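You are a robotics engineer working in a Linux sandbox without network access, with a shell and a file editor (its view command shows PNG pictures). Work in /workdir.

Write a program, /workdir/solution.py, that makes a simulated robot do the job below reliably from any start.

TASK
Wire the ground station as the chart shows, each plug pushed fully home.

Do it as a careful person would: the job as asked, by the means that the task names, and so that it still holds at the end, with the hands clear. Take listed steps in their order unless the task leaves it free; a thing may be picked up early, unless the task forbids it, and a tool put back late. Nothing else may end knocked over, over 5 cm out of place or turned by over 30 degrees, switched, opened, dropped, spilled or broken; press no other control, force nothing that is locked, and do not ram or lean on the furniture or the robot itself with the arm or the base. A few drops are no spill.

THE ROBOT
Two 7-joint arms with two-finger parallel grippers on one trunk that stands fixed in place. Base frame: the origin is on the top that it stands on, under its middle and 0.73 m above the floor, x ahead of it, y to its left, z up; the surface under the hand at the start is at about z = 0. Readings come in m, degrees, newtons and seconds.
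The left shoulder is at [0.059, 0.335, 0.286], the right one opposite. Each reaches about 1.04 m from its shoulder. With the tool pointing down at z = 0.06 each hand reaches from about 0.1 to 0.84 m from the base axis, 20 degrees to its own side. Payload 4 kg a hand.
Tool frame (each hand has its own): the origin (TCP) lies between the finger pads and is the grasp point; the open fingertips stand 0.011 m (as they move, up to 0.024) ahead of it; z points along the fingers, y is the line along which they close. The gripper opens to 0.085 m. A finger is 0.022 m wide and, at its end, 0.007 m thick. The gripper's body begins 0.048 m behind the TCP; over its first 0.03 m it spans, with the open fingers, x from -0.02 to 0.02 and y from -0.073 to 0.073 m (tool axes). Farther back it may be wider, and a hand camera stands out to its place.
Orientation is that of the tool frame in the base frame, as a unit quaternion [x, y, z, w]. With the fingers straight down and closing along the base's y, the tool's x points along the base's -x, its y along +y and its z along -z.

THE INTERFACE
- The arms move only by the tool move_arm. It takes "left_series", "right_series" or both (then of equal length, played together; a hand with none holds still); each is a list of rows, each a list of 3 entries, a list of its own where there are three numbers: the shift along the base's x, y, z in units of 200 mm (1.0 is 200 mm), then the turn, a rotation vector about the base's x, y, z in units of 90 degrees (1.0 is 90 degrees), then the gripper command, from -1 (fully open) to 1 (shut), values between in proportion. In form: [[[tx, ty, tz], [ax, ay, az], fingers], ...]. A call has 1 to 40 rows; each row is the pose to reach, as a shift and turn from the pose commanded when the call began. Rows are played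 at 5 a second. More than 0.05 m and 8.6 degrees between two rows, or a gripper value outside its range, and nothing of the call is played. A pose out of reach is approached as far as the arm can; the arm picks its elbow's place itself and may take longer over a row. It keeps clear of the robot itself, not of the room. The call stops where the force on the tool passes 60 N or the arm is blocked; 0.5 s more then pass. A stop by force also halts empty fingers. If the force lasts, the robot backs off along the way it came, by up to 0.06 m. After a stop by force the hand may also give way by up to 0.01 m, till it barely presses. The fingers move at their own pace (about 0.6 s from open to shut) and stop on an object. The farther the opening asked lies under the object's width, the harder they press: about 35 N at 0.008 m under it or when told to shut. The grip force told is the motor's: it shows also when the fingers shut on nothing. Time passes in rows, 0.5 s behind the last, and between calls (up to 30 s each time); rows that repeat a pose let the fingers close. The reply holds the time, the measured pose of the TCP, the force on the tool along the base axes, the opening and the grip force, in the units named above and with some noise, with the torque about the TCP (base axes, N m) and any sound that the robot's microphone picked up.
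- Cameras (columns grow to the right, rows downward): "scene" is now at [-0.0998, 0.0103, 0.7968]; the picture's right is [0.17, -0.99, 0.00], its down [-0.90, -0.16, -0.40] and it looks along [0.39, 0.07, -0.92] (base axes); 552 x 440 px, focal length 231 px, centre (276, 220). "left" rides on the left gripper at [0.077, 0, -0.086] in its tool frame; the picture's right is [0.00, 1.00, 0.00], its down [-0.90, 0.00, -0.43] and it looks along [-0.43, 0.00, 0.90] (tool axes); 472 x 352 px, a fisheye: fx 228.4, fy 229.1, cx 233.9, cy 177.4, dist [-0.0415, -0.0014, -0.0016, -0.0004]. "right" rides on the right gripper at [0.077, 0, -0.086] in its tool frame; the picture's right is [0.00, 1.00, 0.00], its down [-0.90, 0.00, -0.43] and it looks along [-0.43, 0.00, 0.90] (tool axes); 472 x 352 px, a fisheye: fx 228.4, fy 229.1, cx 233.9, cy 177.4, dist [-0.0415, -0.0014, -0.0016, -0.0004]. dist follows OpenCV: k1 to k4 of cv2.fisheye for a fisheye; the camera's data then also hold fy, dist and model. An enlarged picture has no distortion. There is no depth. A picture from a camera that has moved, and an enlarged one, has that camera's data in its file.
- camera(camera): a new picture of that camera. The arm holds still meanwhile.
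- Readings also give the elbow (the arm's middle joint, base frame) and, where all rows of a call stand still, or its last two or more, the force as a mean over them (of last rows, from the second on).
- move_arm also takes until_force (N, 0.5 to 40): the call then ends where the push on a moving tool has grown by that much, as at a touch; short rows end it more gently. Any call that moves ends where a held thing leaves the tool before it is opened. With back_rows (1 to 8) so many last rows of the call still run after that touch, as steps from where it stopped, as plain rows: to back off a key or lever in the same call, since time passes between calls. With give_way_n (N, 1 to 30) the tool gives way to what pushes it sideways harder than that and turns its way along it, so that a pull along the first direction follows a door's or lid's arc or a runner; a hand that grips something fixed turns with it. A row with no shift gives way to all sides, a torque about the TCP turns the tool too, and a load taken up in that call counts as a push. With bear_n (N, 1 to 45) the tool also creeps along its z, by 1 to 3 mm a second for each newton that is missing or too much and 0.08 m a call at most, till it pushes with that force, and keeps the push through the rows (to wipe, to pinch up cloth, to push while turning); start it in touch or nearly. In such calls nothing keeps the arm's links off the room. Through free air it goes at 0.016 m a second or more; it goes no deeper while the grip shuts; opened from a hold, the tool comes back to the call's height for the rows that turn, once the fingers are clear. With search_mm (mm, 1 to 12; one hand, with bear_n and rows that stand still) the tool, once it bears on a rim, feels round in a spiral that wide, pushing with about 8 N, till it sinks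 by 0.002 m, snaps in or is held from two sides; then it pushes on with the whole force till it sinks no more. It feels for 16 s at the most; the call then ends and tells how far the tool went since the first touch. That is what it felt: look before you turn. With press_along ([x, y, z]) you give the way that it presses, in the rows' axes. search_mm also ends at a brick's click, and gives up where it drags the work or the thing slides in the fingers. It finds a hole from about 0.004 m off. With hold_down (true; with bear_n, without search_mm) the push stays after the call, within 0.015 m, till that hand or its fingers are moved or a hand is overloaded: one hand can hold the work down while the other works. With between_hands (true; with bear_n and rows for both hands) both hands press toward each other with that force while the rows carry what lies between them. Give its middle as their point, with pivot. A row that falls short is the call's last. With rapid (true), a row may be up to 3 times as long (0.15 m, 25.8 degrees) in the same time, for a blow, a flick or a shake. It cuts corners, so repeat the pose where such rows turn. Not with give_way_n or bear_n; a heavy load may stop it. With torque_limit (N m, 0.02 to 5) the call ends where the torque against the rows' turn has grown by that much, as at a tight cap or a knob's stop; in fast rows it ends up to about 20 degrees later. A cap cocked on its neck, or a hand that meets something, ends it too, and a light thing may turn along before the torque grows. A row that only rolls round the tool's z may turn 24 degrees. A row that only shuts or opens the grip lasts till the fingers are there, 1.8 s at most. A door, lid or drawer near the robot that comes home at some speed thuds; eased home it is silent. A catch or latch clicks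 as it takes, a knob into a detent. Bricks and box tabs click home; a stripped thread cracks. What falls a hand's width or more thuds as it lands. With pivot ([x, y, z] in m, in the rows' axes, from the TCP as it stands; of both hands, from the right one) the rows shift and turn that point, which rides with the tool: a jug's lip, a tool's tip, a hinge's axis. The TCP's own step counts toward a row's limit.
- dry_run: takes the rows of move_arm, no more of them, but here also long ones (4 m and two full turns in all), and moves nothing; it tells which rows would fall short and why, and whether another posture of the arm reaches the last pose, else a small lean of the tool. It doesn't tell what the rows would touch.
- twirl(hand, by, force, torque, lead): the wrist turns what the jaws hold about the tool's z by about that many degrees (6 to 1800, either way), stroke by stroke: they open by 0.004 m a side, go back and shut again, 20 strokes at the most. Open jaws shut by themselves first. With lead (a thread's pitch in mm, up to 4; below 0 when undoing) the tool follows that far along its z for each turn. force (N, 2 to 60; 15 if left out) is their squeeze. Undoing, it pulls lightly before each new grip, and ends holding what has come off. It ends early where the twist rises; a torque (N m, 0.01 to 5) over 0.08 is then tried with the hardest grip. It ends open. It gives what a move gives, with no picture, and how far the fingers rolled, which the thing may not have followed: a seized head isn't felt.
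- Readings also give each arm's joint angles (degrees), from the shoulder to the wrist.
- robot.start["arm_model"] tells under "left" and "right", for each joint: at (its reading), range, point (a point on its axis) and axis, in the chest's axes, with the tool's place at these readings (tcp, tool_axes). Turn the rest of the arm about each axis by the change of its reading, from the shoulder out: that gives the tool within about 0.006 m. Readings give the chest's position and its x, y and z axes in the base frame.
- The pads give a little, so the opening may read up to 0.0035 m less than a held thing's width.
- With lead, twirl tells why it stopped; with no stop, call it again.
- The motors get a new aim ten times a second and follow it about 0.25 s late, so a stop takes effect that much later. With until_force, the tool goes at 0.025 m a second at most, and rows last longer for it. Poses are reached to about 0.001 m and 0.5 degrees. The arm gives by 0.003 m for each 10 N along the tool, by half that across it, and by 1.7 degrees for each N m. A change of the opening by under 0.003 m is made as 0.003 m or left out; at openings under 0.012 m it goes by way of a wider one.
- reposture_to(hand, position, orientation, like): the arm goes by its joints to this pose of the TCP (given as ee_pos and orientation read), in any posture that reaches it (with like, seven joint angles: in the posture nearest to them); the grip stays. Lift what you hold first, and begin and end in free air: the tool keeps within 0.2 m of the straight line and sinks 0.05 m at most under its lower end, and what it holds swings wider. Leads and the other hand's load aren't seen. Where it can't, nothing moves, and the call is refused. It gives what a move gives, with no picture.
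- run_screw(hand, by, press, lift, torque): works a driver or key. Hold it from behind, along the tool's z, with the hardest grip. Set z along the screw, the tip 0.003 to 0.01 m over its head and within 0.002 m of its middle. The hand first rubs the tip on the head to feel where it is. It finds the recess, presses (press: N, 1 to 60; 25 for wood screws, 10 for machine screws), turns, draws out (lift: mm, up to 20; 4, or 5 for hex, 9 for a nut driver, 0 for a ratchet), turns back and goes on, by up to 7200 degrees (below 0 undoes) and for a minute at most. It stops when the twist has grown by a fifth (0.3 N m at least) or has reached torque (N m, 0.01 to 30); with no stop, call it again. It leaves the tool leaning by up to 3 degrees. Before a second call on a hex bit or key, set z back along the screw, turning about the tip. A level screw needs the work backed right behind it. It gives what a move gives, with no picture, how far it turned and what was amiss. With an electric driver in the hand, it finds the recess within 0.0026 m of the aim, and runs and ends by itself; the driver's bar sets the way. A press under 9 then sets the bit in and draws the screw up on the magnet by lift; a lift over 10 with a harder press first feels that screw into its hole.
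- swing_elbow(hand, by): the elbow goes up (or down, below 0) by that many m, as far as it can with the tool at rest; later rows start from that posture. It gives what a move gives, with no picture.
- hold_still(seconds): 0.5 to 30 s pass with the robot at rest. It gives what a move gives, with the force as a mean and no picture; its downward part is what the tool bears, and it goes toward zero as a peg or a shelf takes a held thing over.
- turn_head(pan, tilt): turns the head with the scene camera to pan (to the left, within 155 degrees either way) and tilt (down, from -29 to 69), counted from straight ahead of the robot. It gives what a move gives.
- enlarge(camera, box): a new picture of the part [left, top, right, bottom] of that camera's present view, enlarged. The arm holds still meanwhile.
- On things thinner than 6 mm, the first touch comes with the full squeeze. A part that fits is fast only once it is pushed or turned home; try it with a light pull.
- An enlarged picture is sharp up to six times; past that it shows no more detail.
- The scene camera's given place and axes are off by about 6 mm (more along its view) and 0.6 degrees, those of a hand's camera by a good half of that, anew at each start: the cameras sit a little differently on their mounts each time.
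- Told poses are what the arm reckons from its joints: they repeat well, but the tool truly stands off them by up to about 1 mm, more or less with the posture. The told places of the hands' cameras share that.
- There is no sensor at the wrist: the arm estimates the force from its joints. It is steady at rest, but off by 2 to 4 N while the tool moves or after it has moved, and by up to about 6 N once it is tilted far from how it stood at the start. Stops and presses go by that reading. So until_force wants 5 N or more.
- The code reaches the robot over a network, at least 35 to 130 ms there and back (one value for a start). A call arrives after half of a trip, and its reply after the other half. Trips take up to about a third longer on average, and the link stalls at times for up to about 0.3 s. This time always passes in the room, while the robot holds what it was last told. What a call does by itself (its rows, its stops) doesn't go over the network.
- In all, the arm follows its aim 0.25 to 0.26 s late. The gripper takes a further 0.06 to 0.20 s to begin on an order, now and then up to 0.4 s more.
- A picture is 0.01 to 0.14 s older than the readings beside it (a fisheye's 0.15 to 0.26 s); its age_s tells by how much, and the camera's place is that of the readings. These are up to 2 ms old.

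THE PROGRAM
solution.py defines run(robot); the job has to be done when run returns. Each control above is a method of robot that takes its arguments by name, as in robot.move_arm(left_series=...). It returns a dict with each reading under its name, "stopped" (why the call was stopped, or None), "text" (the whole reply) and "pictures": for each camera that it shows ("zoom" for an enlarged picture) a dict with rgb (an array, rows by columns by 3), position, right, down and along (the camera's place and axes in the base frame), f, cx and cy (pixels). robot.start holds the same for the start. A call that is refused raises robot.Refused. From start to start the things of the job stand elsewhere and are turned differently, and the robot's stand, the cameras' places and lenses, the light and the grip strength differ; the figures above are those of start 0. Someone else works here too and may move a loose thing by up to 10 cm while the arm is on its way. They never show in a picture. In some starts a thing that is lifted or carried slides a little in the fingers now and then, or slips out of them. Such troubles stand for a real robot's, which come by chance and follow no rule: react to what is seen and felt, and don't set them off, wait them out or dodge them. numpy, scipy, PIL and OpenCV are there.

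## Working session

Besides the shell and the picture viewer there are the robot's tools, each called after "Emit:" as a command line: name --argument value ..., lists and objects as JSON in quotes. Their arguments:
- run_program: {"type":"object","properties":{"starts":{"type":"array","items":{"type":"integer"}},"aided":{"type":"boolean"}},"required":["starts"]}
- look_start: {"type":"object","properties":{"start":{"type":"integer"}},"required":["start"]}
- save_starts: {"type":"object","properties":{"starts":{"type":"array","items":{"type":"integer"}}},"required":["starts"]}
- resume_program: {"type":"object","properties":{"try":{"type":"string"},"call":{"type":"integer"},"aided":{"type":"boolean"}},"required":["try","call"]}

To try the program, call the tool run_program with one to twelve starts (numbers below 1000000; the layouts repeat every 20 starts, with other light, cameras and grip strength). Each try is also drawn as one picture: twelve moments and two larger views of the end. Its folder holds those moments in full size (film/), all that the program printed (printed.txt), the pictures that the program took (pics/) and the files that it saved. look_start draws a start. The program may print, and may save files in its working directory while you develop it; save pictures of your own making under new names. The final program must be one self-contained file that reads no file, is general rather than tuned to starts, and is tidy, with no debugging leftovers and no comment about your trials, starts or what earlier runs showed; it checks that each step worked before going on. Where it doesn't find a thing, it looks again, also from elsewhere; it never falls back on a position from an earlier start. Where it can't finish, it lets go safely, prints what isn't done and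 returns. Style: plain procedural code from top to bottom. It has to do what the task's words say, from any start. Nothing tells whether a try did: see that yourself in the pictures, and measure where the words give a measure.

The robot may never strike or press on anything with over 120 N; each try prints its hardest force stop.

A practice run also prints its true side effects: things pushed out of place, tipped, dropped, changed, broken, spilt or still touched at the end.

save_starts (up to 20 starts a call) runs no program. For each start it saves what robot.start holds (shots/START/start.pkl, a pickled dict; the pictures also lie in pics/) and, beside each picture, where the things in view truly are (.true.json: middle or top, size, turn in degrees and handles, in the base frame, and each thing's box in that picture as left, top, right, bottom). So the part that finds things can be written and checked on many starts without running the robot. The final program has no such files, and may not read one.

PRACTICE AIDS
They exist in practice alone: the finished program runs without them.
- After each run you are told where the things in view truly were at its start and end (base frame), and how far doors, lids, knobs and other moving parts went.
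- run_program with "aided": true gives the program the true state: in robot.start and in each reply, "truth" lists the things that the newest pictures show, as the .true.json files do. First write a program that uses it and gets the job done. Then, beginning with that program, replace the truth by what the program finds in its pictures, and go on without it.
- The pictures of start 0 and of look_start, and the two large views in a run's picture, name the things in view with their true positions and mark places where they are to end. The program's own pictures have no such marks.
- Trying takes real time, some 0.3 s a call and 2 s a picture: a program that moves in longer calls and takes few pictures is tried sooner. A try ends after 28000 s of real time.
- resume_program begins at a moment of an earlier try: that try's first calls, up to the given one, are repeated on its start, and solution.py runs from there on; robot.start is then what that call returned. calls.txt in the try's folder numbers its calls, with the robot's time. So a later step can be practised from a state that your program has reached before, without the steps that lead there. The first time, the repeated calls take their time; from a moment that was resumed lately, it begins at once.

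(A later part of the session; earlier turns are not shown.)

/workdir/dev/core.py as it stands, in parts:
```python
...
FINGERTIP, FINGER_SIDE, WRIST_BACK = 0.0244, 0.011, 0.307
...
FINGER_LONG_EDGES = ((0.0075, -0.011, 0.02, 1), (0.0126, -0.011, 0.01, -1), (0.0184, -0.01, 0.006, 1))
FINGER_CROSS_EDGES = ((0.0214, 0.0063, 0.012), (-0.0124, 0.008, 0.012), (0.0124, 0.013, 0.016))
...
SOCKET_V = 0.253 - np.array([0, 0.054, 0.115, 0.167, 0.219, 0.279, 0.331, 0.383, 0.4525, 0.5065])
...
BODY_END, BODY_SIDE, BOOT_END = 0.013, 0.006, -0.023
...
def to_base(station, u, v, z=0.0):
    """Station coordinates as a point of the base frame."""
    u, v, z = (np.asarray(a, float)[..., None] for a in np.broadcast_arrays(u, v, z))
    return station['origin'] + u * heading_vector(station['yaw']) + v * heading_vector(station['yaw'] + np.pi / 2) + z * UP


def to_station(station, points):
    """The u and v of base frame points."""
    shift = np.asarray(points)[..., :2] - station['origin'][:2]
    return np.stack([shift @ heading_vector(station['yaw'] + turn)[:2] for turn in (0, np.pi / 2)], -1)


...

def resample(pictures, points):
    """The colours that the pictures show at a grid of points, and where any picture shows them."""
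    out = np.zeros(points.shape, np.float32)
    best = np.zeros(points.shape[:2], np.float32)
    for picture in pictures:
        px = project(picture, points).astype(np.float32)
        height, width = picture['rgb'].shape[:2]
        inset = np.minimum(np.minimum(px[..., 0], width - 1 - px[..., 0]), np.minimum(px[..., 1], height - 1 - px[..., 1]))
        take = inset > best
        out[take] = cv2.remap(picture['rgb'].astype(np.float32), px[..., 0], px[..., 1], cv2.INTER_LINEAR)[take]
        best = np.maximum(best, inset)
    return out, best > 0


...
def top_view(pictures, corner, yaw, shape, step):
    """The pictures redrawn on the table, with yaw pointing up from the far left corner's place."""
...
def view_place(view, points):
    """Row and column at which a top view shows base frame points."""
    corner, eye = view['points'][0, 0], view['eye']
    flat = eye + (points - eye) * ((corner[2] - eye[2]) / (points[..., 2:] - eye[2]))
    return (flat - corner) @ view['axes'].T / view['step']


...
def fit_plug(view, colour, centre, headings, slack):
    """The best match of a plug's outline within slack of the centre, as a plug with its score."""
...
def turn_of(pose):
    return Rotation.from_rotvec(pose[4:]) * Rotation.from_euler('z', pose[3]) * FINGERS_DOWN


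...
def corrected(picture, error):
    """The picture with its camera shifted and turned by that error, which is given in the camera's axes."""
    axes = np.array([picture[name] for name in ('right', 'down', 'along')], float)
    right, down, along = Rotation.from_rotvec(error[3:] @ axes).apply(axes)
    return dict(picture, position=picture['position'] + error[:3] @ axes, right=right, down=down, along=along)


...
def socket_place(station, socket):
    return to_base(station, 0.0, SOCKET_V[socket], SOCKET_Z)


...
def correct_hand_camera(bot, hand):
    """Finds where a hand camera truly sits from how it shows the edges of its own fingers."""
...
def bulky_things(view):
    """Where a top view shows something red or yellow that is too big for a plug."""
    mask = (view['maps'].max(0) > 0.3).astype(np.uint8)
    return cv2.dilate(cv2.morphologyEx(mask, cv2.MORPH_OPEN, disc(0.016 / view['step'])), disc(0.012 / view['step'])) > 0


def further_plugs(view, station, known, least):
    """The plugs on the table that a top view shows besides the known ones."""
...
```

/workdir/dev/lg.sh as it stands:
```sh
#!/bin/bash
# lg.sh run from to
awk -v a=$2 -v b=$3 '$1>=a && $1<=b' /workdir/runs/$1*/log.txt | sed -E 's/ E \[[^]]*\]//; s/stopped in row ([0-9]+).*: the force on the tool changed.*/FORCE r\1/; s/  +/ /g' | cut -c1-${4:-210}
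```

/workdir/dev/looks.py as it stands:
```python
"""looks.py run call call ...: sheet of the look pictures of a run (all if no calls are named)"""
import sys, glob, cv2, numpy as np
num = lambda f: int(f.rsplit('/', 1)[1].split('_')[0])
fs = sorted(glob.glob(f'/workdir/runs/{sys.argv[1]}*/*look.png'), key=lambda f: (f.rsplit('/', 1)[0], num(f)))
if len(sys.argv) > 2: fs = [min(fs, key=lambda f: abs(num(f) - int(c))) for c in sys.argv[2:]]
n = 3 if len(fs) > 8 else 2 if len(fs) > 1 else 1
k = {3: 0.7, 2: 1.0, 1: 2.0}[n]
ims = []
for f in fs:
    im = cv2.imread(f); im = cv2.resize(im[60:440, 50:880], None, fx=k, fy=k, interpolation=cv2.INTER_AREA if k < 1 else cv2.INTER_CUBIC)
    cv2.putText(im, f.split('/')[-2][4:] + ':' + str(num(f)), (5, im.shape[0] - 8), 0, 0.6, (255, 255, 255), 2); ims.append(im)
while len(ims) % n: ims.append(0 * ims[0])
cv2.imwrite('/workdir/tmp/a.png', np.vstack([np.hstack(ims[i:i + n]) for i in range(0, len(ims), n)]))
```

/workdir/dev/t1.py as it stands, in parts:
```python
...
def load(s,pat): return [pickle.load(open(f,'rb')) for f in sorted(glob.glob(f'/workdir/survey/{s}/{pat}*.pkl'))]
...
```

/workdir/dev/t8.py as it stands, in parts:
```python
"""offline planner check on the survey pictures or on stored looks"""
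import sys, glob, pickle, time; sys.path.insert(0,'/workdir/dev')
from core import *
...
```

View /workdir/tmp/a.png

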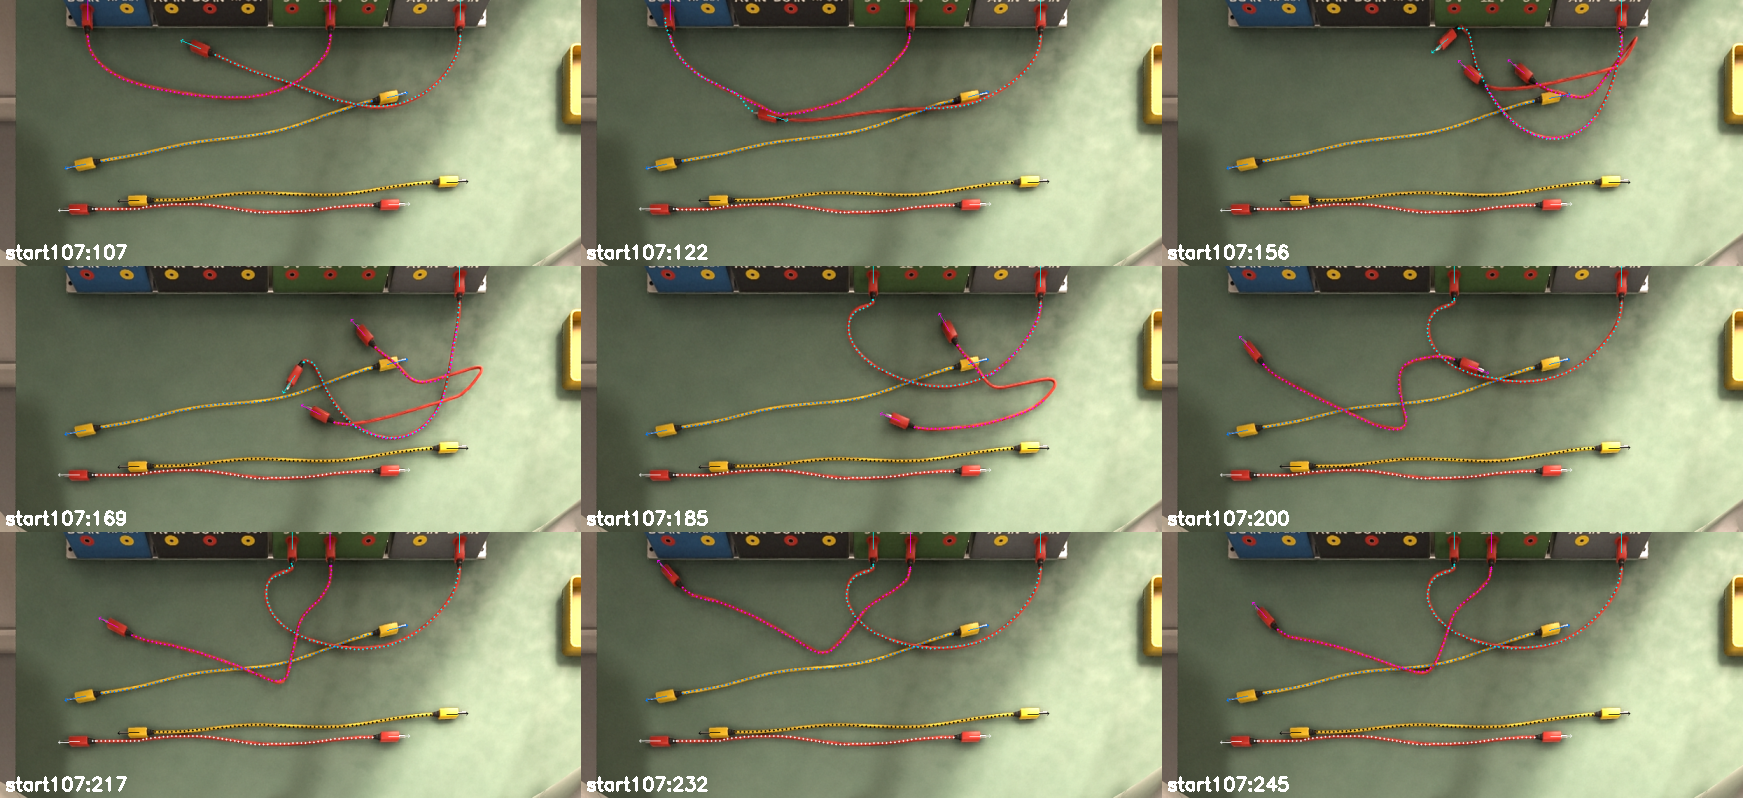

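```bash
cd /workdir && dev/lg.sh 017_start119 102 170 175 | grep -v 'take \[\]\|plug_in \[\]' | sed -E 's/ J \[[^]]*\]//; s/ [0-9.]+s$//' | cut -c1-260; grep LOOK runs/017_start119/log.txt | sed -n '5,17p' | cut -c1-260;  python dev/looks.py 017_start119 102 132 152 168 184 234 286 336 349
```

```text
 102 164.2 LOOK R (-249,187,91;0.84) (-225,-253,-88;0.77) | R (-95,-325,-96;0.75) (-106,108,95;0.80) | R S9(-1.9,0.66) S5(-1.9,0.61) | Y (-145,266,83;0.78) (-214,-168,-103;0.5
 103 164.2 STEP Y (-43,-117,-68;0.76) right tips 4.0 open 17 lean 13 run body-6 to 8 cost 1.94
 104 172.6 > r 19 [0.4207, -0.1039, 0.0812] F [0.2, 2.9, 1.0] w 0.0168
 105 172.6 SIGHT r d [1.5 0.6] turn 1 score 0.88
 106 174.1 > r 3 [0.4227, -0.1038, 0.0429] F [0.4, 0.6, 1.1] w 0.0168
 107 175.9 > r 6 {'until_force': 8} [0.4233, -0.1036, 0.0273] F [1.1, 1.4, 2.4] w 0.0168
 108 177.3 > r 3 [0.423, -0.1034, 0.0273] F [-0.5, 1.2, 4.4] w 0.012
 108 177.3 = True
 109 181.1 > r 16 [0.4155, -0.1901, 0.0637] F [-0.6, -0.2, 1.1] w 0.012
 110 181.1 HOLD prior [-6.2 -0. 22.4] (array([-6.4, -0. , 22.1]), 'pitch -2.4 slide -0.2')
 111 182.3 > r 3 [0.4343, -0.1893, 0.0632] F [-0.9, 0.5, 1.4] w 0.012
 111 182.3 push_home [right 8 False]
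 112 184.3 > r 26 {'until_force': 20} [0.4397, -0.1901, 0.0635] F [-0.6, 2.2, 1.6] w 0.012 FORCE r7
 112 184.3 = False
 113 186.1 > r 6 [0.4167, -0.1892, 0.063] F [-0.2, 2.2, 0.2] w 0.012
 114 186.1 HOLD prior [-6.2 -0. 22.4] (array([-6.5, -0. , 22.1]), 'pitch -2.4 slide -0.3')
 115 187.3 > r 3 [0.4338, -0.1897, 0.0636] F [-1.4, 2.4, 0.1] w 0.012
 115 187.3 push_home [right 8 True]
 116 188.9 > r 26 {'until_force': 7} [0.4404, -0.1903, 0.0644] F [-1.7, -0.8, 1.1] w 0.012 FORCE r5
 117 191.7 > r 3 {'bear_n': 20, 'search_mm': 5} [0.447, -0.1909, 0.0657] F [-1.2, -0.8, -1.1] w 0.012 [[0.0057, -0.0005, 0.0012]] stopped in
 118 193.6 > r 20 {'until_force': 25} [0.4471, -0.191, 0.0656] F [-0.7, 0.6, 1.1] w 0.012 FORCE r6
 119 195.8 > r 20 {'until_force': 36} [0.4478, -0.191, 0.0659] F [-0.9, 0.2, -3.6] w 0.012 FORCE r8
 119 195.8 = False
 120 198.0 > r 8 [0.4163, -0.1901, 0.0642] F [0.0, 1.2, 2.0] w 0.012
 120 198.0 lay_aside []
 121 205.3 > r 11 {'until_force': 12} [0.3562, -0.1899, 0.0458] F [0.7, 1.2, 0.6] w 0.012
 122 206.9 > r 5 {'until_force': 8} [0.3563, -0.1893, 0.0299] F [0.6, 1.5, 2.3] w 0.012
 123 208.2 > r 3 [0.3563, -0.1894, 0.0299] F [0.6, 1.5, 2.4] w 0.0207
 124 209.6 > r 4 [0.3564, -0.1898, 0.0853] F [0.0, 2.3, -0.2] w 0.0207
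 124 209.6 = False
 125 213.8 > r 18 [0.3417, -0.5897, 0.2195] F [0.0, 0.6, 0.7] w 0.0207
 126 215.0 > r 0 [0.3418, -0.5896, 0.2195] F [0.0, 2.0, 0.2] w 0.0207
 128 215.0 plugs_from_above [[ 0.3634 -0.1902 0.006 ] [{score=0.8364 colour=0 heading=1.606 socket=None centre=[0.2216 0.195 0.006 ]} {score=0.7734 colour=0 heading=-1.536 soc
 130 223.5 > l 25 [0.3916, -0.1619, 0.1701] F [-1.5, 0.8, -0.8] w 0.0216
 131 223.5 = [{score=0.6682 colour=1 heading=-0.3665 socket=None centre=[ 0.3723 -0.2118 0.006 ]}]
 132 230.3 > l 22 [0.341, 0.5893, 0.2197] F [-1.2, -0.1, 0.0] w 0.0216
 132 230.3 LOOK R (-249,187,91;0.84) (-225,-253,-88;0.77) | R (-101,105,108;0.81) (-95,-326,-96;0.74) | R S9(-1.9,0.65) S5(-1.9,0.62) | Y (-214,-168,-103;0.52) (-145,266,83;0.
 133 230.3 STEP Y (-65,172,74;0.76) left tips 1.8 open 21 lean 0 run body-6 to 4 cost 0.68
 134 234.5 > l 17 [0.4044, 0.1745, 0.0808] F [-1.7, -0.4, -0.2] w 0.0216
 135 234.5 SIGHT l d [1.8 2. ] turn 0 score 0.90
 136 236.0 > l 3 [0.4072, 0.1772, 0.0428] F [-0.9, -0.3, -0.1] w 0.0216
 137 237.8 > l 6 {'until_force': 8} [0.4064, 0.1762, 0.026] F [-0.6, 0.3, -0.8] w 0.0216
 138 239.4 > l 3 [0.4064, 0.1762, 0.026] F [-0.7, 0.4, -0.7] w 0.012
 138 239.4 = True
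 139 243.1 > l 16 [0.417, 0.0421, 0.0619] F [-0.9, 0.5, -1.1] w 0.012
 140 243.1 HOLD prior [-6.3 0. 20. ] (array([-6., 0., 20.]), 'pitch 0.0 slide 0.3')
 141 244.4 > l 3 [0.4353, 0.042, 0.0625] F [-1.2, -0.3, -1.2] w 0.012
 141 244.4 push_home [left 4 False]
 142 247.3 > l 26 {'until_force': 20} [0.4533, 0.0429, 0.0621] F [-1.9, 2.9, -0.6] w 0.012 snap FORCE r12
 142 247.3 = True
 143 248.7 > l 3 [0.4533, 0.0413, 0.0622] F [-0.4, 0.3, -1.0] w 0.0207
 144 250.1 > l 4 [0.4528, 0.0412, 0.117] F [-0.7, -0.9, -1.2] w 0.0207
 145 250.1 SIGHT l S4 d [ 0.8 -0.4] turn 0 score 0.78
 145 250.1 = True
 146 254.6 > l 18 [0.3418, 0.5902, 0.2198] F [-1.0, -1.0, -0.5] w 0.0207
 148 254.6 plugs_from_above [[ 0.369 -0.2306 0.006 ] [{score=0.8353 colour=0 heading=1.606 socket=None centre=[0.2216 0.195 0.006 ]} {score=0.7733 colour=0 heading=-1.536 sock
 150 263.7 > l 26 [0.3688, -0.1913, 0.1696] F [-1.0, 0.4, -0.3] w 0.0207
 151 263.7 = []
 152 269.4 > l 23 [0.3416, 0.5896, 0.2202] F [-0.7, -0.5, -0.6] w 0.0207
 152 269.4 LOOK R (-249,187,91;0.84) (-225,-253,-88;0.77) | R (-94,-329,-103;0.73) (-142,100,74;0.82) | R S9(-1.9,0.64) S5(-1.9,0.62) | Y (-214,-167,-103;0.53) (-145,266,83;0.
 153 269.4 STEP Y (-104,-244,-24;0.00) right tips 0.8 open 14 lean 0 run cord-119 to [-248. -165.] cost 1.86
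 154 274.1 > r 18 [0.2838, -0.1564, 0.0803] F [1.8, 0.7, 1.3] w 0.0136
 156 275.4 > r 3 [0.286, -0.1567, 0.041] F [-0.6, 1.8, 1.4] w 0.0136
 157 276.9 > r 5 {'until_force': 8} [0.2864, -0.1563, 0.0247] F [1.0, 1.9, 2.2] w 0.0136
 158 278.3 > r 3 [0.2867, -0.1563, 0.0256] F [2.2, 0.7, 1.6] w 0.0021
 158 278.3 = True
 158 278.3 shift []
 159 282.3 > r 6 {'until_force': 12} [0.2253, -0.1565, 0.0434] F [2.6, 2.1, 2.5] w 0.0016
 160 283.7 > r 3 [0.2242, -0.1574, 0.0432] F [2.7, -0.6, -0.1] w 0.0184
 161 285.1 > r 4 [0.2249, -0.1568, 0.0982] F [-0.7, 0.5, 0.5] w 0.0184
 162 288.6 > r 15 [0.3409, -0.5897, 0.2197] F [-0.7, 1.9, 0.9] w 0.0184
 164 288.6 plugs_from_above [[ 0.3047 -0.2372 0.0056] [{score=0.7717 colour=0 heading=-1.536 socket=None centre=[ 0.2463 -0.2458 0.006 ]} {score=0.8372 colour=0 heading=1.606 
 166 297.2 > l 26 [0.3325, -0.2087, 0.1705] F [-0.9, 0.8, -0.8] w 0.0207
 167 297.2 = []
 168 303.4 > l 23 [0.3416, 0.5894, 0.2195] F [-0.1, -0.9, -1.7] w 0.0207
 168 303.4 LOOK R (-225,-253,-88;0.77) (-249,187,91;0.84) | R (-141,101,80;0.83) (-93,-333,-96;0.73) | R S9(-1.9,0.64) S5(-1.9,0.62) | Y (-145,266,83;0.78) (-214,-167,-103;0.5
 169 303.4 STEP Y (-161,-240,-25;0.00) left tips 0.8 open 14 lean 0 run cord-35 to [-215. -185.] cost 1.23
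 170 310.1 > l 28 [0.2779, -0.2171, 0.0806] F [-0.5, 0.1, -0.5] w 0.0136
 102  164.2 LOOK R (-249,187,91;0.84) (-225,-253,-88;0.77) | R (-95,-325,-96;0.75) (-106,108,95;0.80) | R S9(-1.9,0.66) S5(-1.9,0.61) | Y (-145,266,83;0.78) (-214,-168,-103;0.52) | Y (-43,-117,-68;0.76) (-41,311,87;0.77) 11s
 132  230.3 LOOK R (-249,187,91;0.84) (-225,-253,-88;0.77) | R (-101,105,108;0.81) (-95,-326,-96;0.74) | R S9(-1.9,0.65) S5(-1.9,0.62) | Y (-214,-168,-103;0.52) (-145,266,83;0.78) | Y (-65,172,74;0.76) (-99,-219,-21;0.67) 17s
 152  269.4 LOOK R (-249,187,91;0.84) (-225,-253,-88;0.77) | R (-94,-329,-103;0.73) (-142,100,74;0.82) | R S9(-1.9,0.64) S5(-1.9,0.62) | Y (-214,-167,-103;0.53) (-145,266,83;0.78) | Y S4(1.0,0.56) (-104,-244,-24;0.00) 16s
 168  303.4 LOOK R (-225,-253,-88;0.77) (-249,187,91;0.84) | R (-141,101,80;0.83) (-93,-333,-96;0.73) | R S9(-1.9,0.64) S5(-1.9,0.62) | Y (-145,266,83;0.78) (-214,-167,-103;0.55) | Y S4(1.0,0.55) (-161,-240,-25;0.00) 19s
 184  340.4 LOOK R (-249,187,91;0.84) (-225,-253,-88;0.77) | R (-141,101,80;0.82) (-93,-333,-96;0.73) | R S9(-1.9,0.64) S5(-1.9,0.61) | Y (-214,-167,-103;0.53) (-145,266,83;0.78) | Y S4(1.0,0.55) (-188,-213,-30;0.00) 17s
 234  438.0 LOOK R (-249,187,91;0.84) (-239,-250,-77;0.76) | R (-144,102,80;0.82) (-93,-333,-90;0.74) | R S9(-1.9,0.64) S5(-1.9,0.62) | Y (-145,266,83;0.78) (-214,-167,-103;0.53) | Y S4(1.9,0.54) (-233,-208,-42;0.00) 61s
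 252  479.5 LOOK R (-249,187,91;0.84) (-240,-250,-75;0.79) | R (-147,102,83;0.83) (-92,-333,-82;0.74) | R S9(-1.9,0.64) S5(-1.9,0.62) | Y (-145,266,83;0.77) (-214,-167,-103;0.54) | Y S4(2.9,0.54) (-252,-176,-40;0.00) 19s
 269  517.8 LOOK R (-249,187,91;0.84) (-240,-250,-77;0.79) | R (-147,102,83;0.83) (-93,-333,-85;0.73) | R S9(-1.9,0.64) S5(-1.9,0.63) | Y (-145,266,83;0.77) (-214,-167,-103;0.54) | Y S4(2.9,0.55) (-297,-180,-51;0.00) 15s
 286  555.4 LOOK R (-249,187,91;0.84) (-240,-250,-77;0.78) | R (-147,102,83;0.83) (-93,-333,-85;0.73) | R S9(-1.9,0.64) S5(-1.9,0.62) | Y (-214,-167,-103;0.54) (-145,266,83;0.78) | Y S4(2.9,0.55) (-299,-141,-49;0.00) 14s
 336  651.9 LOOK R (-249,187,91;0.84) (-240,-250,-77;0.79) | R (-147,102,83;0.83) (-93,-333,-85;0.73) | R S9(-1.9,0.64) S5(-1.9,0.62) | Y (-145,266,83;0.77) (-214,-167,-103;0.54) | Y S4(2.9,0.55) (-302,-102,-47;0.00) 51s
 349  676.1 LOOK R (-249,187,91;0.84) (-240,-250,-77;0.78) | R (-147,102,83;0.83) (-93,-333,-85;0.73) | R S9(-1.9,0.64) S5(-1.9,0.62) | Y (-214,-167,-103;0.53) (-145,266,83;0.77) | Y (-287,-63,-37;0.74) S4(2.9,0.54) 6s
 364  709.9 LOOK R (-249,187,91;0.84) (-240,-250,-77;0.78) | R (-147,102,83;0.82) (-92,-333,-81;0.73) | R S9(-1.9,0.64) S5(-1.9,0.62) | Y (-145,266,83;0.77) (-214,-167,-103;0.52) | Y (-88,-200,12;0.70) S4(2.9,0.55) 6s
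 382  740.6 LOOK R (-249,187,91;0.84) (-240,-250,-77;0.78) | R (-147,102,83;0.82) (-92,-333,-81;0.73) | R S9(1.0,0.64) S5(-1.9,0.62) | Y (-145,266,83;0.77) (-214,-167,-103;0.53) | Y S4(2.9,0.55) S8(6.7,0.61) 6s
```

View /workdir/tmp/a.png

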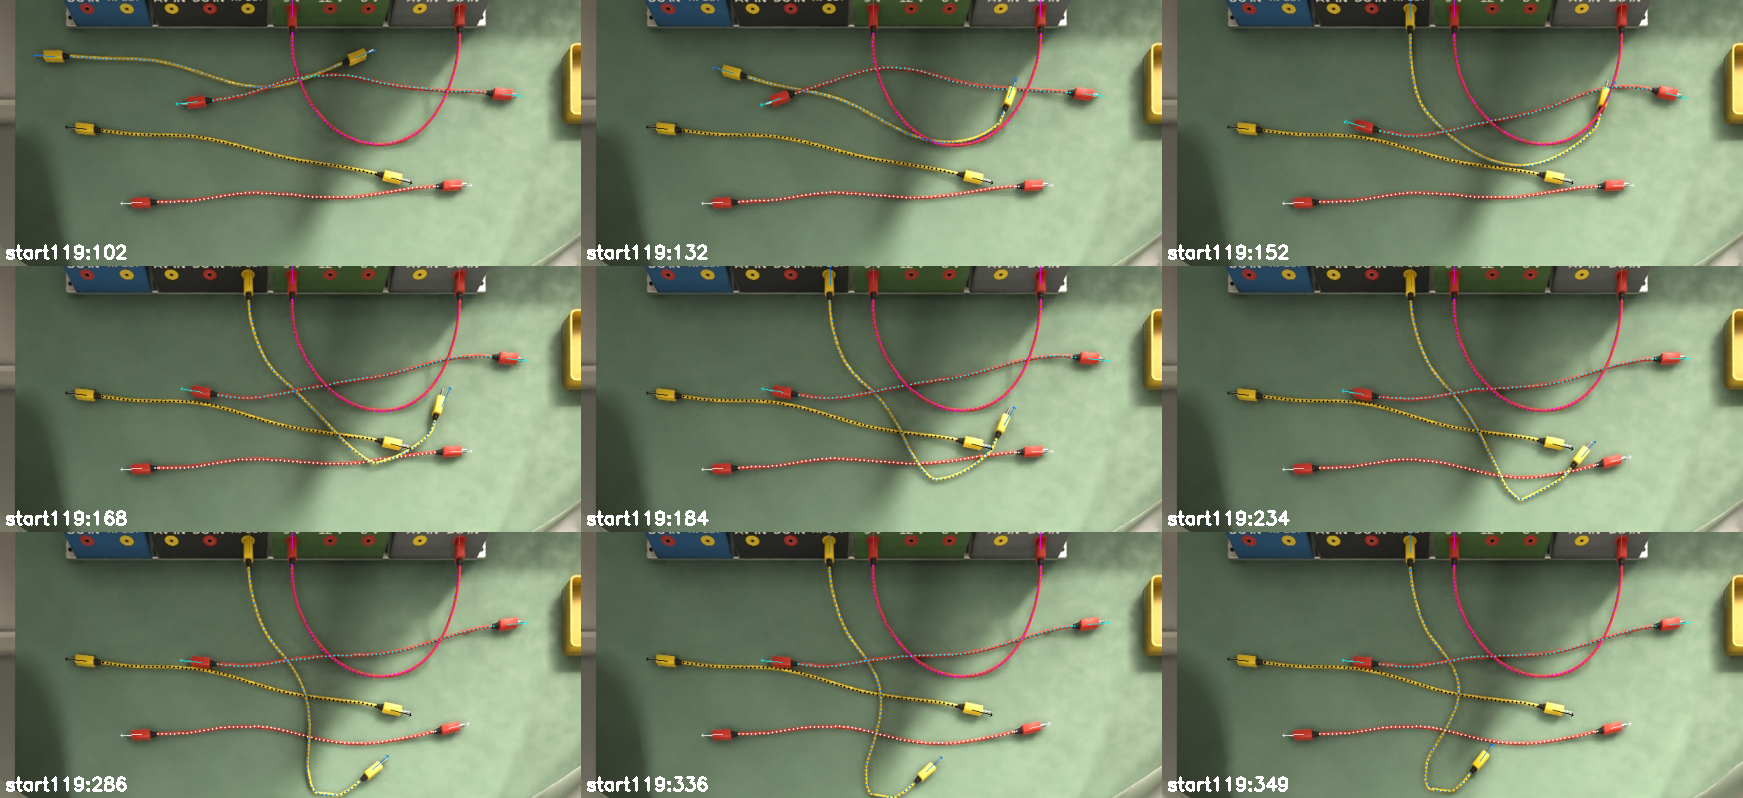

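```bash
cd /workdir && cat > tmp/d1.py <<'EOF'
import sys, pickle; sys.path.insert(0,'/workdir/dev')
from core import *
for n,uv in ((168,(-0.161,-0.24)),(234,(-0.233,-0.208)),(336,(-0.302,-0.102))):
    d=pickle.load(open(f'runs/017_start119/{n}_look.pkl','rb')); st=d['station']
    view = top_view(d['pictures'], to_base(st, 0.1, 0.44, 0.004), st['yaw'], (520, 940), 0.001)
    c=to_base(st,*uv,BODY_SIDE); r,cc=np.round(view_place(view,c)).astype(int)
    mask=(view['maps'][1]>0.45).astype(np.uint8)
    th=cv2.GaussianBlur(cv2.distanceTransform(mask, cv2.DIST_L2, 5), (0, 0), 2)
    print(n, th[r-20:r+20,cc-20:cc+20].max(), fit_plug(view,1,c,np.radians(np.arange(0,360,15)),0.012)['score'], bulky_things(view)[r,cc])
    print([ (p['colour'],(to_station(st,p['centre'])*1000).round(),round(p['score'],2)) for p in further_plugs(view,st,[],0.45) if p['colour']])
    a=view['rgb'][r-30:r+30,cc-30:cc+30].astype(np.uint8)[...,::-1]; b=(view['maps'][1][r-30:r+30,cc-30:cc+30,None]*255).repeat(3,2).astype(np.uint8)
    cv2.imwrite(f'tmp/c{n}.png',cv2.resize(np.hstack([a,b]),None,fx=4,fy=4,interpolation=cv2.INTER_NEAREST))
cv2.imwrite('tmp/a.png',np.hstack([cv2.imread(f'tmp/c{n}.png') for n in (168,234,336)]))
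EOF
python tmp/d1.py; dev/lg.sh 017_start119 350 398 175 | grep -v 'take \[\]\|plug_in \[\]' | sed -E 's/ J \[[^]]*\]//; s/ [0-9.]+s$//' | cut -c1-160
```

```text
168 2.5149488 0.4137393832206726 False
[(1, array([-145.,  266.]), 0.78), (1, array([-215., -168.]), 0.55)]
234 2.1892588 0.3009822964668274 False
[(1, array([-145.,  266.]), 0.78), (1, array([-215., -168.]), 0.53)]
336 3.1423748 0.4395889639854431 False
[(1, array([-145.,  266.]), 0.77), (1, array([-215., -168.]), 0.54), (1, array([-305., -102.]), 0.45)]
 350 676.1 STEP Y (-287,-63,-37;0.74) left tips 1.8 open 21 lean 0 run body-6 to 8 cost 0.32
 351 684.8 > l 25 [0.1794, -0.0532, 0.0814] F [-2.2, 0.1, -0.3] w 0.0207
 352 684.8 SIGHT l d [-0.3 0.2] turn 0 score 0.73
 353 686.3 > l 3 [0.1786, -0.0528, 0.0425] F [-0.3, -1.4, -0.7] w 0.0207
 354 688.1 > l 6 {'until_force': 8} [0.179, -0.052, 0.0264] F [0.5, -0.4, -0.5] w 0.0207
 355 689.6 > l 3 [0.1791, -0.0521, 0.0265] F [0.4, -0.6, -0.2] w 0.012
 355 689.6 = True
 356 693.4 > l 16 [0.4182, -0.1916, 0.0622] F [-0.3, 0.2, -1.3] w 0.012
 357 693.4 HOLD prior [-6.2 -0. 20.5] (array([-2.5, 0. , 20.5]), 'pitch 0.0 slide 3.7')
 357 693.4 lay_aside []
 358 700.2 > l 11 {'until_force': 12} [0.3785, -0.1918, 0.0443] F [-0.3, -1.1, -0.4] w 0.012
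 359 701.7 > l 5 {'until_force': 8} [0.3783, -0.1915, 0.0292] F [0.6, -0.3, -0.1] w 0.012
 360 703.1 > l 3 [0.3773, -0.1915, 0.0292] F [0.3, -0.8, -1.3] w 0.0248
 361 704.5 > l 4 [0.3778, -0.1916, 0.084] F [-0.4, -0.1, -1.0] w 0.0248
 361 704.5 = False
 362 709.9 > l 24 [0.3413, 0.5895, 0.2193] F [-1.0, -0.7, 0.4] w 0.0248
 364 709.9 LOOK R (-249,187,91;0.84) (-240,-250,-77;0.78) | R (-147,102,83;0.82) (-92,-333,-81;0.73) | R S9(-1.9,0.64) S5(-1.9,0.62) | Y (-145,266,83;0.77) (-21
 365 709.9 STEP Y (-88,-200,12;0.70) right tips 1.8 open 21 lean 0 run body-6 to 8 cost 0.40
 366 717.4 > r 19 [0.3775, -0.1939, 0.0807] F [-0.3, 3.0, 2.8] w 0.0212
 367 717.4 SIGHT r d [0.3 4.2] turn -1 score 0.84
 368 718.9 > r 3 [0.3786, -0.1897, 0.0427] F [0.3, 1.5, 0.8] w 0.0212
 369 720.6 > r 6 {'until_force': 8} [0.378, -0.19, 0.026] F [-0.6, 1.4, 2.6] w 0.0212
 370 722.0 > r 3 [0.378, -0.19, 0.0261] F [-0.5, 1.5, 2.7] w 0.012
 370 722.0 = True
 371 724.2 > r 8 [0.4174, -0.1897, 0.0619] F [0.3, 2.9, 2.5] w 0.012
 372 724.2 HOLD prior [-6.4 0. 20.1] (array([-6.1, 0. , 20.3]), 'pitch -1.9 slide 0.3')
 373 725.5 > r 3 [0.4354, -0.1888, 0.0627] F [-2.6, 0.3, 0.9] w 0.012
 373 725.5 push_home [right 8 False]
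 374 728.0 > r 25 {'until_force': 20} [0.4479, -0.1908, 0.0625] F [-2.2, -0.7, -0.3] w 0.012 FORCE r10
 375 730.2 > r 20 {'until_force': 30} [0.4484, -0.1908, 0.0629] F [-2.6, 1.5, 2.3] w 0.012 FORCE r8
 376 733.6 > r 20 {'until_force': 40} [0.4504, -0.1906, 0.0626] F [-2.5, 1.0, -0.6] w 0.012 FORCE r14
 376 733.6 = True
 377 735.0 > r 3 [0.4504, -0.1906, 0.0625] F [-0.9, 1.4, -1.5] w 0.0207
 378 736.4 > r 4 [0.4501, -0.1903, 0.1183] F [0.1, 2.7, -0.3] w 0.0207
 379 736.4 SIGHT r S8 d [-7.3 0. ] turn 2 score 0.82
 379 736.4 = False
 380 740.6 > r 17 [0.3419, -0.5901, 0.2194] F [-0.3, 2.2, 1.0] w 0.0207
 382 740.6 LOOK R (-249,187,91;0.84) (-240,-250,-77;0.78) | R (-147,102,83;0.82) (-92,-333,-81;0.73) | R S9(1.0,0.64) S5(-1.9,0.62) | Y (-145,266,83;0.77) (-214
 383 740.6 STEP Y S8(6.7,0.61) right tips 37.8 open 21 lean 0 run body-6 to 8 cost 0.80
 384 747.4 > r 16 [0.4469, -0.1916, 0.1172] F [0.7, 2.3, 2.0] w 0.0207
 385 747.4 SIGHT r S8 d [-0.4 3.6] turn 2 score 0.81
 386 748.8 > r 3 [0.4453, -0.1897, 0.078] F [-0.6, 1.4, 3.2] w 0.0207
 387 750.4 > r 5 {'until_force': 8} [0.4456, -0.1886, 0.0627] F [-0.2, 0.4, 0.3] w 0.0207
 388 752.0 > r 3 [0.4457, -0.1915, 0.0626] F [0.0, -3.4, 2.4] w 0.012
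 388 752.0 = True
 388 752.0 push_home [right 8 False]
 389 753.7 > r 22 {'until_force': 20} [0.4473, -0.1912, 0.0629] F [0.7, 2.0, 0.9] w 0.012 FORCE r5
 390 755.8 > r 20 {'until_force': 30} [0.451, -0.191, 0.0632] F [2.8, 0.0, 0.3] w 0.012 FORCE r8
 391 759.4 > r 20 {'until_force': 40} [0.456, -0.191, 0.0638] F [-0.8, 2.0, 0.5] w 0.012 snap FORCE r15
 391 759.4 = True
 392 760.8 > r 3 [0.456, -0.191, 0.0638] F [-0.8, 2.4, 1.0] w 0.0207
 393 762.2 > r 4 [0.4556, -0.1913, 0.1193] F [1.0, 1.7, -1.1] w 0.0207
 394 762.2 SIGHT r S8 d [ 0.8 -0.4] turn 0 score 0.80
 394 762.2 = True
 395 766.4 > r 17 [0.3418, -0.5894, 0.2199] F [1.5, 3.4, 0.0] w 0.0207
 397 766.4 LOOK R (-249,187,91;0.84) (-240,-250,-77;0.78) | R (-147,102,83;0.83) (-92,-333,-81;0.73) | R S9(-1.9,0.64) S5(-1.9,0.62) | Y (-145,266,83;0.78) (-21
 398 766.4 STEP R (-92,-333,-81;0.73) right tips 1.8 open 21 lean 0 run body-6 to 6 cost 0.76
```

View /workdir/tmp/a.png

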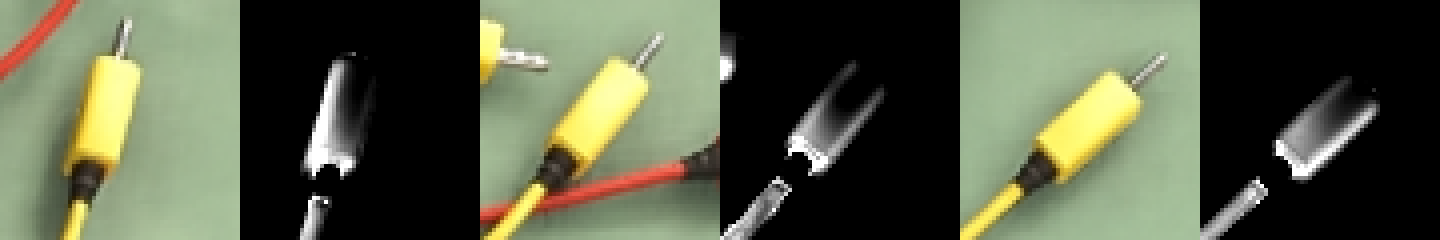

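```bash
cd /workdir && cat > tmp/d2.py <<'EOF'
import sys, pickle, glob, re; sys.path.insert(0,'/workdir/dev')
from core import *
np.set_printoptions(precision=1, suppress=True)
for d in sorted(glob.glob('runs/017_*')):
    f=sorted(glob.glob(d+'/*look.pkl'))[0]; L=pickle.load(open(f,'rb')); S=L['stations']
    diff=[to_station(S['left'], socket_place(S['right'],k))-[0,SOCKET_V[k]] for k in (3,8)] if len(S)==2 else None
    out={h:[] for h in 'lr'}
    for l in open(d+'/log.txt'):
        m=re.search(r'SIGHT (\w) +d \[ *(\S+) +(\S+) *\]',l)
        if m: out[m.group(1)].append([float(m.group(2)),float(m.group(3))])
    print(d[-3:], 'right-left', np.array(diff).ravel()*1000, '| hand-head', {h:(np.median(v,0), np.abs(v).max(0)) for h,v in out.items() if v})
EOF
python tmp/d2.py; grep -n "correct_hand_camera\|rings" -A0 runs/017_start119/log.txt; ls runs/017_start119/*hand.pkl | head -9
```

```text
102 right-left [-0.1  1.1  0.4  1.1] | hand-head {'l': (array([0.7, 1.2]), array([1.8, 2.9])), 'r': (array([1.1, 0.3]), array([1.8, 3.7]))}
104 right-left [-0.3 -4.6 -0.8 -4.6] | hand-head {'l': (array([-2.1, -1.2]), array([3.9, 3. ])), 'r': (array([-2.2, -2.3]), array([2.6, 3.7]))}
105 right-left [ 0.9 -1.2  1.1 -1.2] | hand-head {'l': (array([ 6.7, 14.1]), array([ 8.5, 14.6])), 'r': (array([ 4. , 10.4]), array([ 5.3, 10.7]))}
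107 right-left [-0.4 -2.  -0.5 -2. ] | hand-head {'l': (array([-0.1, -0.5]), array([1.7, 1.3])), 'r': (array([ 0.2, -0.6]), array([2.1, 2. ]))}
109 right-left [-1.5  1.7 -0.4  1.7] | hand-head {'l': (array([0.2, 1.3]), array([1.6, 2.1])), 'r': (array([-0.6,  0.5]), array([1.2, 0.8]))}
110 right-left [4.2 2.9 4.1 2.9] | hand-head {'l': (array([2.5, 0.4]), array([2.8, 1.1])), 'r': (array([4.2, 0.6]), array([4.7, 1.2]))}
113 right-left [-1.6  1.5 -1.9  1.5] | hand-head {'l': (array([0.4, 1.5]), array([0.7, 2. ])), 'r': (array([0.5, 1.3]), array([2.1, 2.8]))}
114 right-left [-1.8  0.4 -1.9  0.4] | hand-head {'l': (array([-0.9,  1.3]), array([1.5, 1.6])), 'r': (array([-0.8,  0.4]), array([1.8, 2. ]))}
116 right-left [ 2.1 -0.6  3.2 -0.6] | hand-head {'l': (array([ 1.2, -0.8]), array([1.8, 1.9])), 'r': (array([ 2.2, -1.4]), array([2.8, 3.1]))}
117 right-left [ 0.3  2.4 -0.   2.4] | hand-head {'l': (array([0. , 1.6]), array([1.8, 3. ])), 'r': (array([0.6, 1.2]), array([2. , 1.6]))}
118 right-left [-1.3 -0.6 -0.1 -0.6] | hand-head {'l': (array([-0.2,  1.1]), array([1.8, 2. ])), 'r': (array([-3.2,  0.5]), array([3.2, 1.5]))}
119 right-left [ 0.   2.1 -0.1  2.1] | hand-head {'l': (array([1. , 1.4]), array([1.8, 2.3])), 'r': (array([0.1, 1.5]), array([1.6, 4.2]))}
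10:  15   13.3 correct_hand_camera [left]
--
18:  27   32.1   rings [0, 6, 9] [[0.2, -0.1], [-0.5, 0.2], [0.3, -0.2]]
--
21:  28   33.1 correct_hand_camera [right]
--
29:  40   51.1   rings [9, 6, 1] [[-0.0, -0.5], [0.0, 0.6], [-0.0, -0.1]]
runs/017_start119/017_hand.pkl
runs/017_start119/020_hand.pkl
runs/017_start119/023_hand.pkl
runs/017_start119/026_hand.pkl
runs/017_start119/030_hand.pkl
runs/017_start119/033_hand.pkl
runs/017_start119/036_hand.pkl
runs/017_start119/039_hand.pkl
runs/017_start119/047_hand.pkl
```

```bash
cd /workdir && cat > tmp/d3.py <<'EOF'
import sys, pickle, glob, re; sys.path.insert(0,'/workdir/dev')
import core
from core import *
np.set_printoptions(precision=1, suppress=True)
num = lambda f: int(f.rsplit('/', 1)[1].split('_')[0])
ims=[]
for d in sorted(glob.glob('runs/017_*')):
    f=sorted(glob.glob(d+'/*look.pkl'))[0]; L=pickle.load(open(f,'rb')); S=L['stations']
    calls=[(int(l.split()[0]), l.split('[')[1].strip()[:-1]) for l in open(d+'/log.txt') if 'correct_hand_camera' in l]
    for c,h in calls:
        H=pickle.load(open(min(glob.glob(d+'/*hand.pkl'), key=lambda f: abs(num(f)-c-2)),'rb'))
        core.set_fingers=lambda *a:0; core.present_pose=lambda *a:H['pose']; core.hand_picture=lambda *a:H['picture']
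        bot={'errors':{}}
        ok=core.correct_hand_camera(bot,h)
        e=bot['errors'][h]
        err=(socket_place(S[h],5)-[0.473,-0.0168,0.042])[:2]*1000 if abs(S[h]['yaw'])<0.1 else None
        print(d[-3:],h,ok,'w',H['w'],e[:3]*1000,'station err',err)
        pic=corrected(H['picture'],e); now=H['pose']; turn=turn_of(now); step=0.0002
        z, y = np.meshgrid(np.arange(-0.02, 0.03, step), np.arange(-0.026, 0.026, step), indexing='ij')
        rgb, seen = resample([pic], now[:3] + np.stack([0 * y + FINGER_SIDE, y, z], -1) @ turn.as_matrix().T)
        im=np.clip(255*(rgb/255)**0.5,0,255).astype(np.uint8)[...,::-1].copy()
        P=lambda yy,zz:(int(round((yy+0.026)/step)),int(round((zz+0.02)/step)))
        for s in (1,-1):
            for at,lo,hi,sg in FINGER_LONG_EDGES:
                for t in np.linspace(lo,hi,5): cv2.circle(im,P(s*at,t),1,(0,0,255),-1)
            for at,lo,hi in FINGER_CROSS_EDGES:
                for t in np.linspace(lo,hi,2): cv2.circle(im,P(s*t,at),1,(0,255,255),-1)
        cv2.putText(im,d[-3:]+h[0],(3,15),0,0.5,(255,255,255),1); ims.append(im[::1])
cv2.imwrite('tmp/a.png',np.vstack([np.hstack(ims[i:i+6]) for i in range(0,24,6)]))
EOF
python tmp/d3.py
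```

```text
102 left True w 0.012 [-1.4  0.8  2.9] station err [-1.2 -0.8]
102 right True w 0.0115 [2.1 2.1 8.8] station err [-1.1  0.3]
104 left True w 0.0117 [ 1.2 -2.3  1. ] station err [1.5 1.8]
104 right True w 0.012 [2.6 1.6 0.8] station err [ 0.9 -2.8]
105 left True w 0.0125 [ 4.  -0.2  1.3] station err None
105 right True w 0.0125 [ 1.9  1.1 -2.4] station err None
107 left True w 0.0115 [2.2 1.7 0.5] station err [-0.9  0.9]
107 right True w 0.0115 [-2.5  1.6  3.4] station err [-1.3 -1.1]
109 left True w 0.0116 [ 1.3  1.9 -0.4] station err None
109 right True w 0.0116 [-2.8  2.7  2.8] station err None
110 left True w 0.0116 [0.7 0.7 1. ] station err [-3.6 -0.1]
110 right True w 0.012 [0.5 0.3 4.7] station err [0.6 2.9]
113 left True w 0.0118 [-0.6  4.9  0.4] station err [-0.3 -1.4]
113 right True w 0.0125 [-3.   3.1 -2.4] station err [-2.   0.1]
114 left True w 0.0116 [-1.1  0.8 -1.1] station err [ 0.7 -0.7]
114 right True w 0.012 [4.6 2.8 1.7] station err [-1.2 -0.3]
116 left True w 0.012 [-0.6  1.1 -4.2] station err [-2.2  0. ]
116 right True w 0.012 [-2.3  4.   1.4] station err [ 0.3 -0.6]
117 left True w 0.012 [-0.5 -0.6 -3.1] station err [-0.6 -1.3]
117 right True w 0.012 [ 2.2 -1.2  1.2] station err [-0.5  1.1]
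118 left True w 0.0115 [-0.5 -1.3  5.4] station err None
118 right True w 0.0118 [1.9 1.1 1.3] station err None
119 left True w 0.012 [ 0.6 -1.1  5.3] station err [-1.2 -1.2]
119 right True w 0.0124 [-2.7 -3.8  2.8] station err [-1.3  0.9]
```

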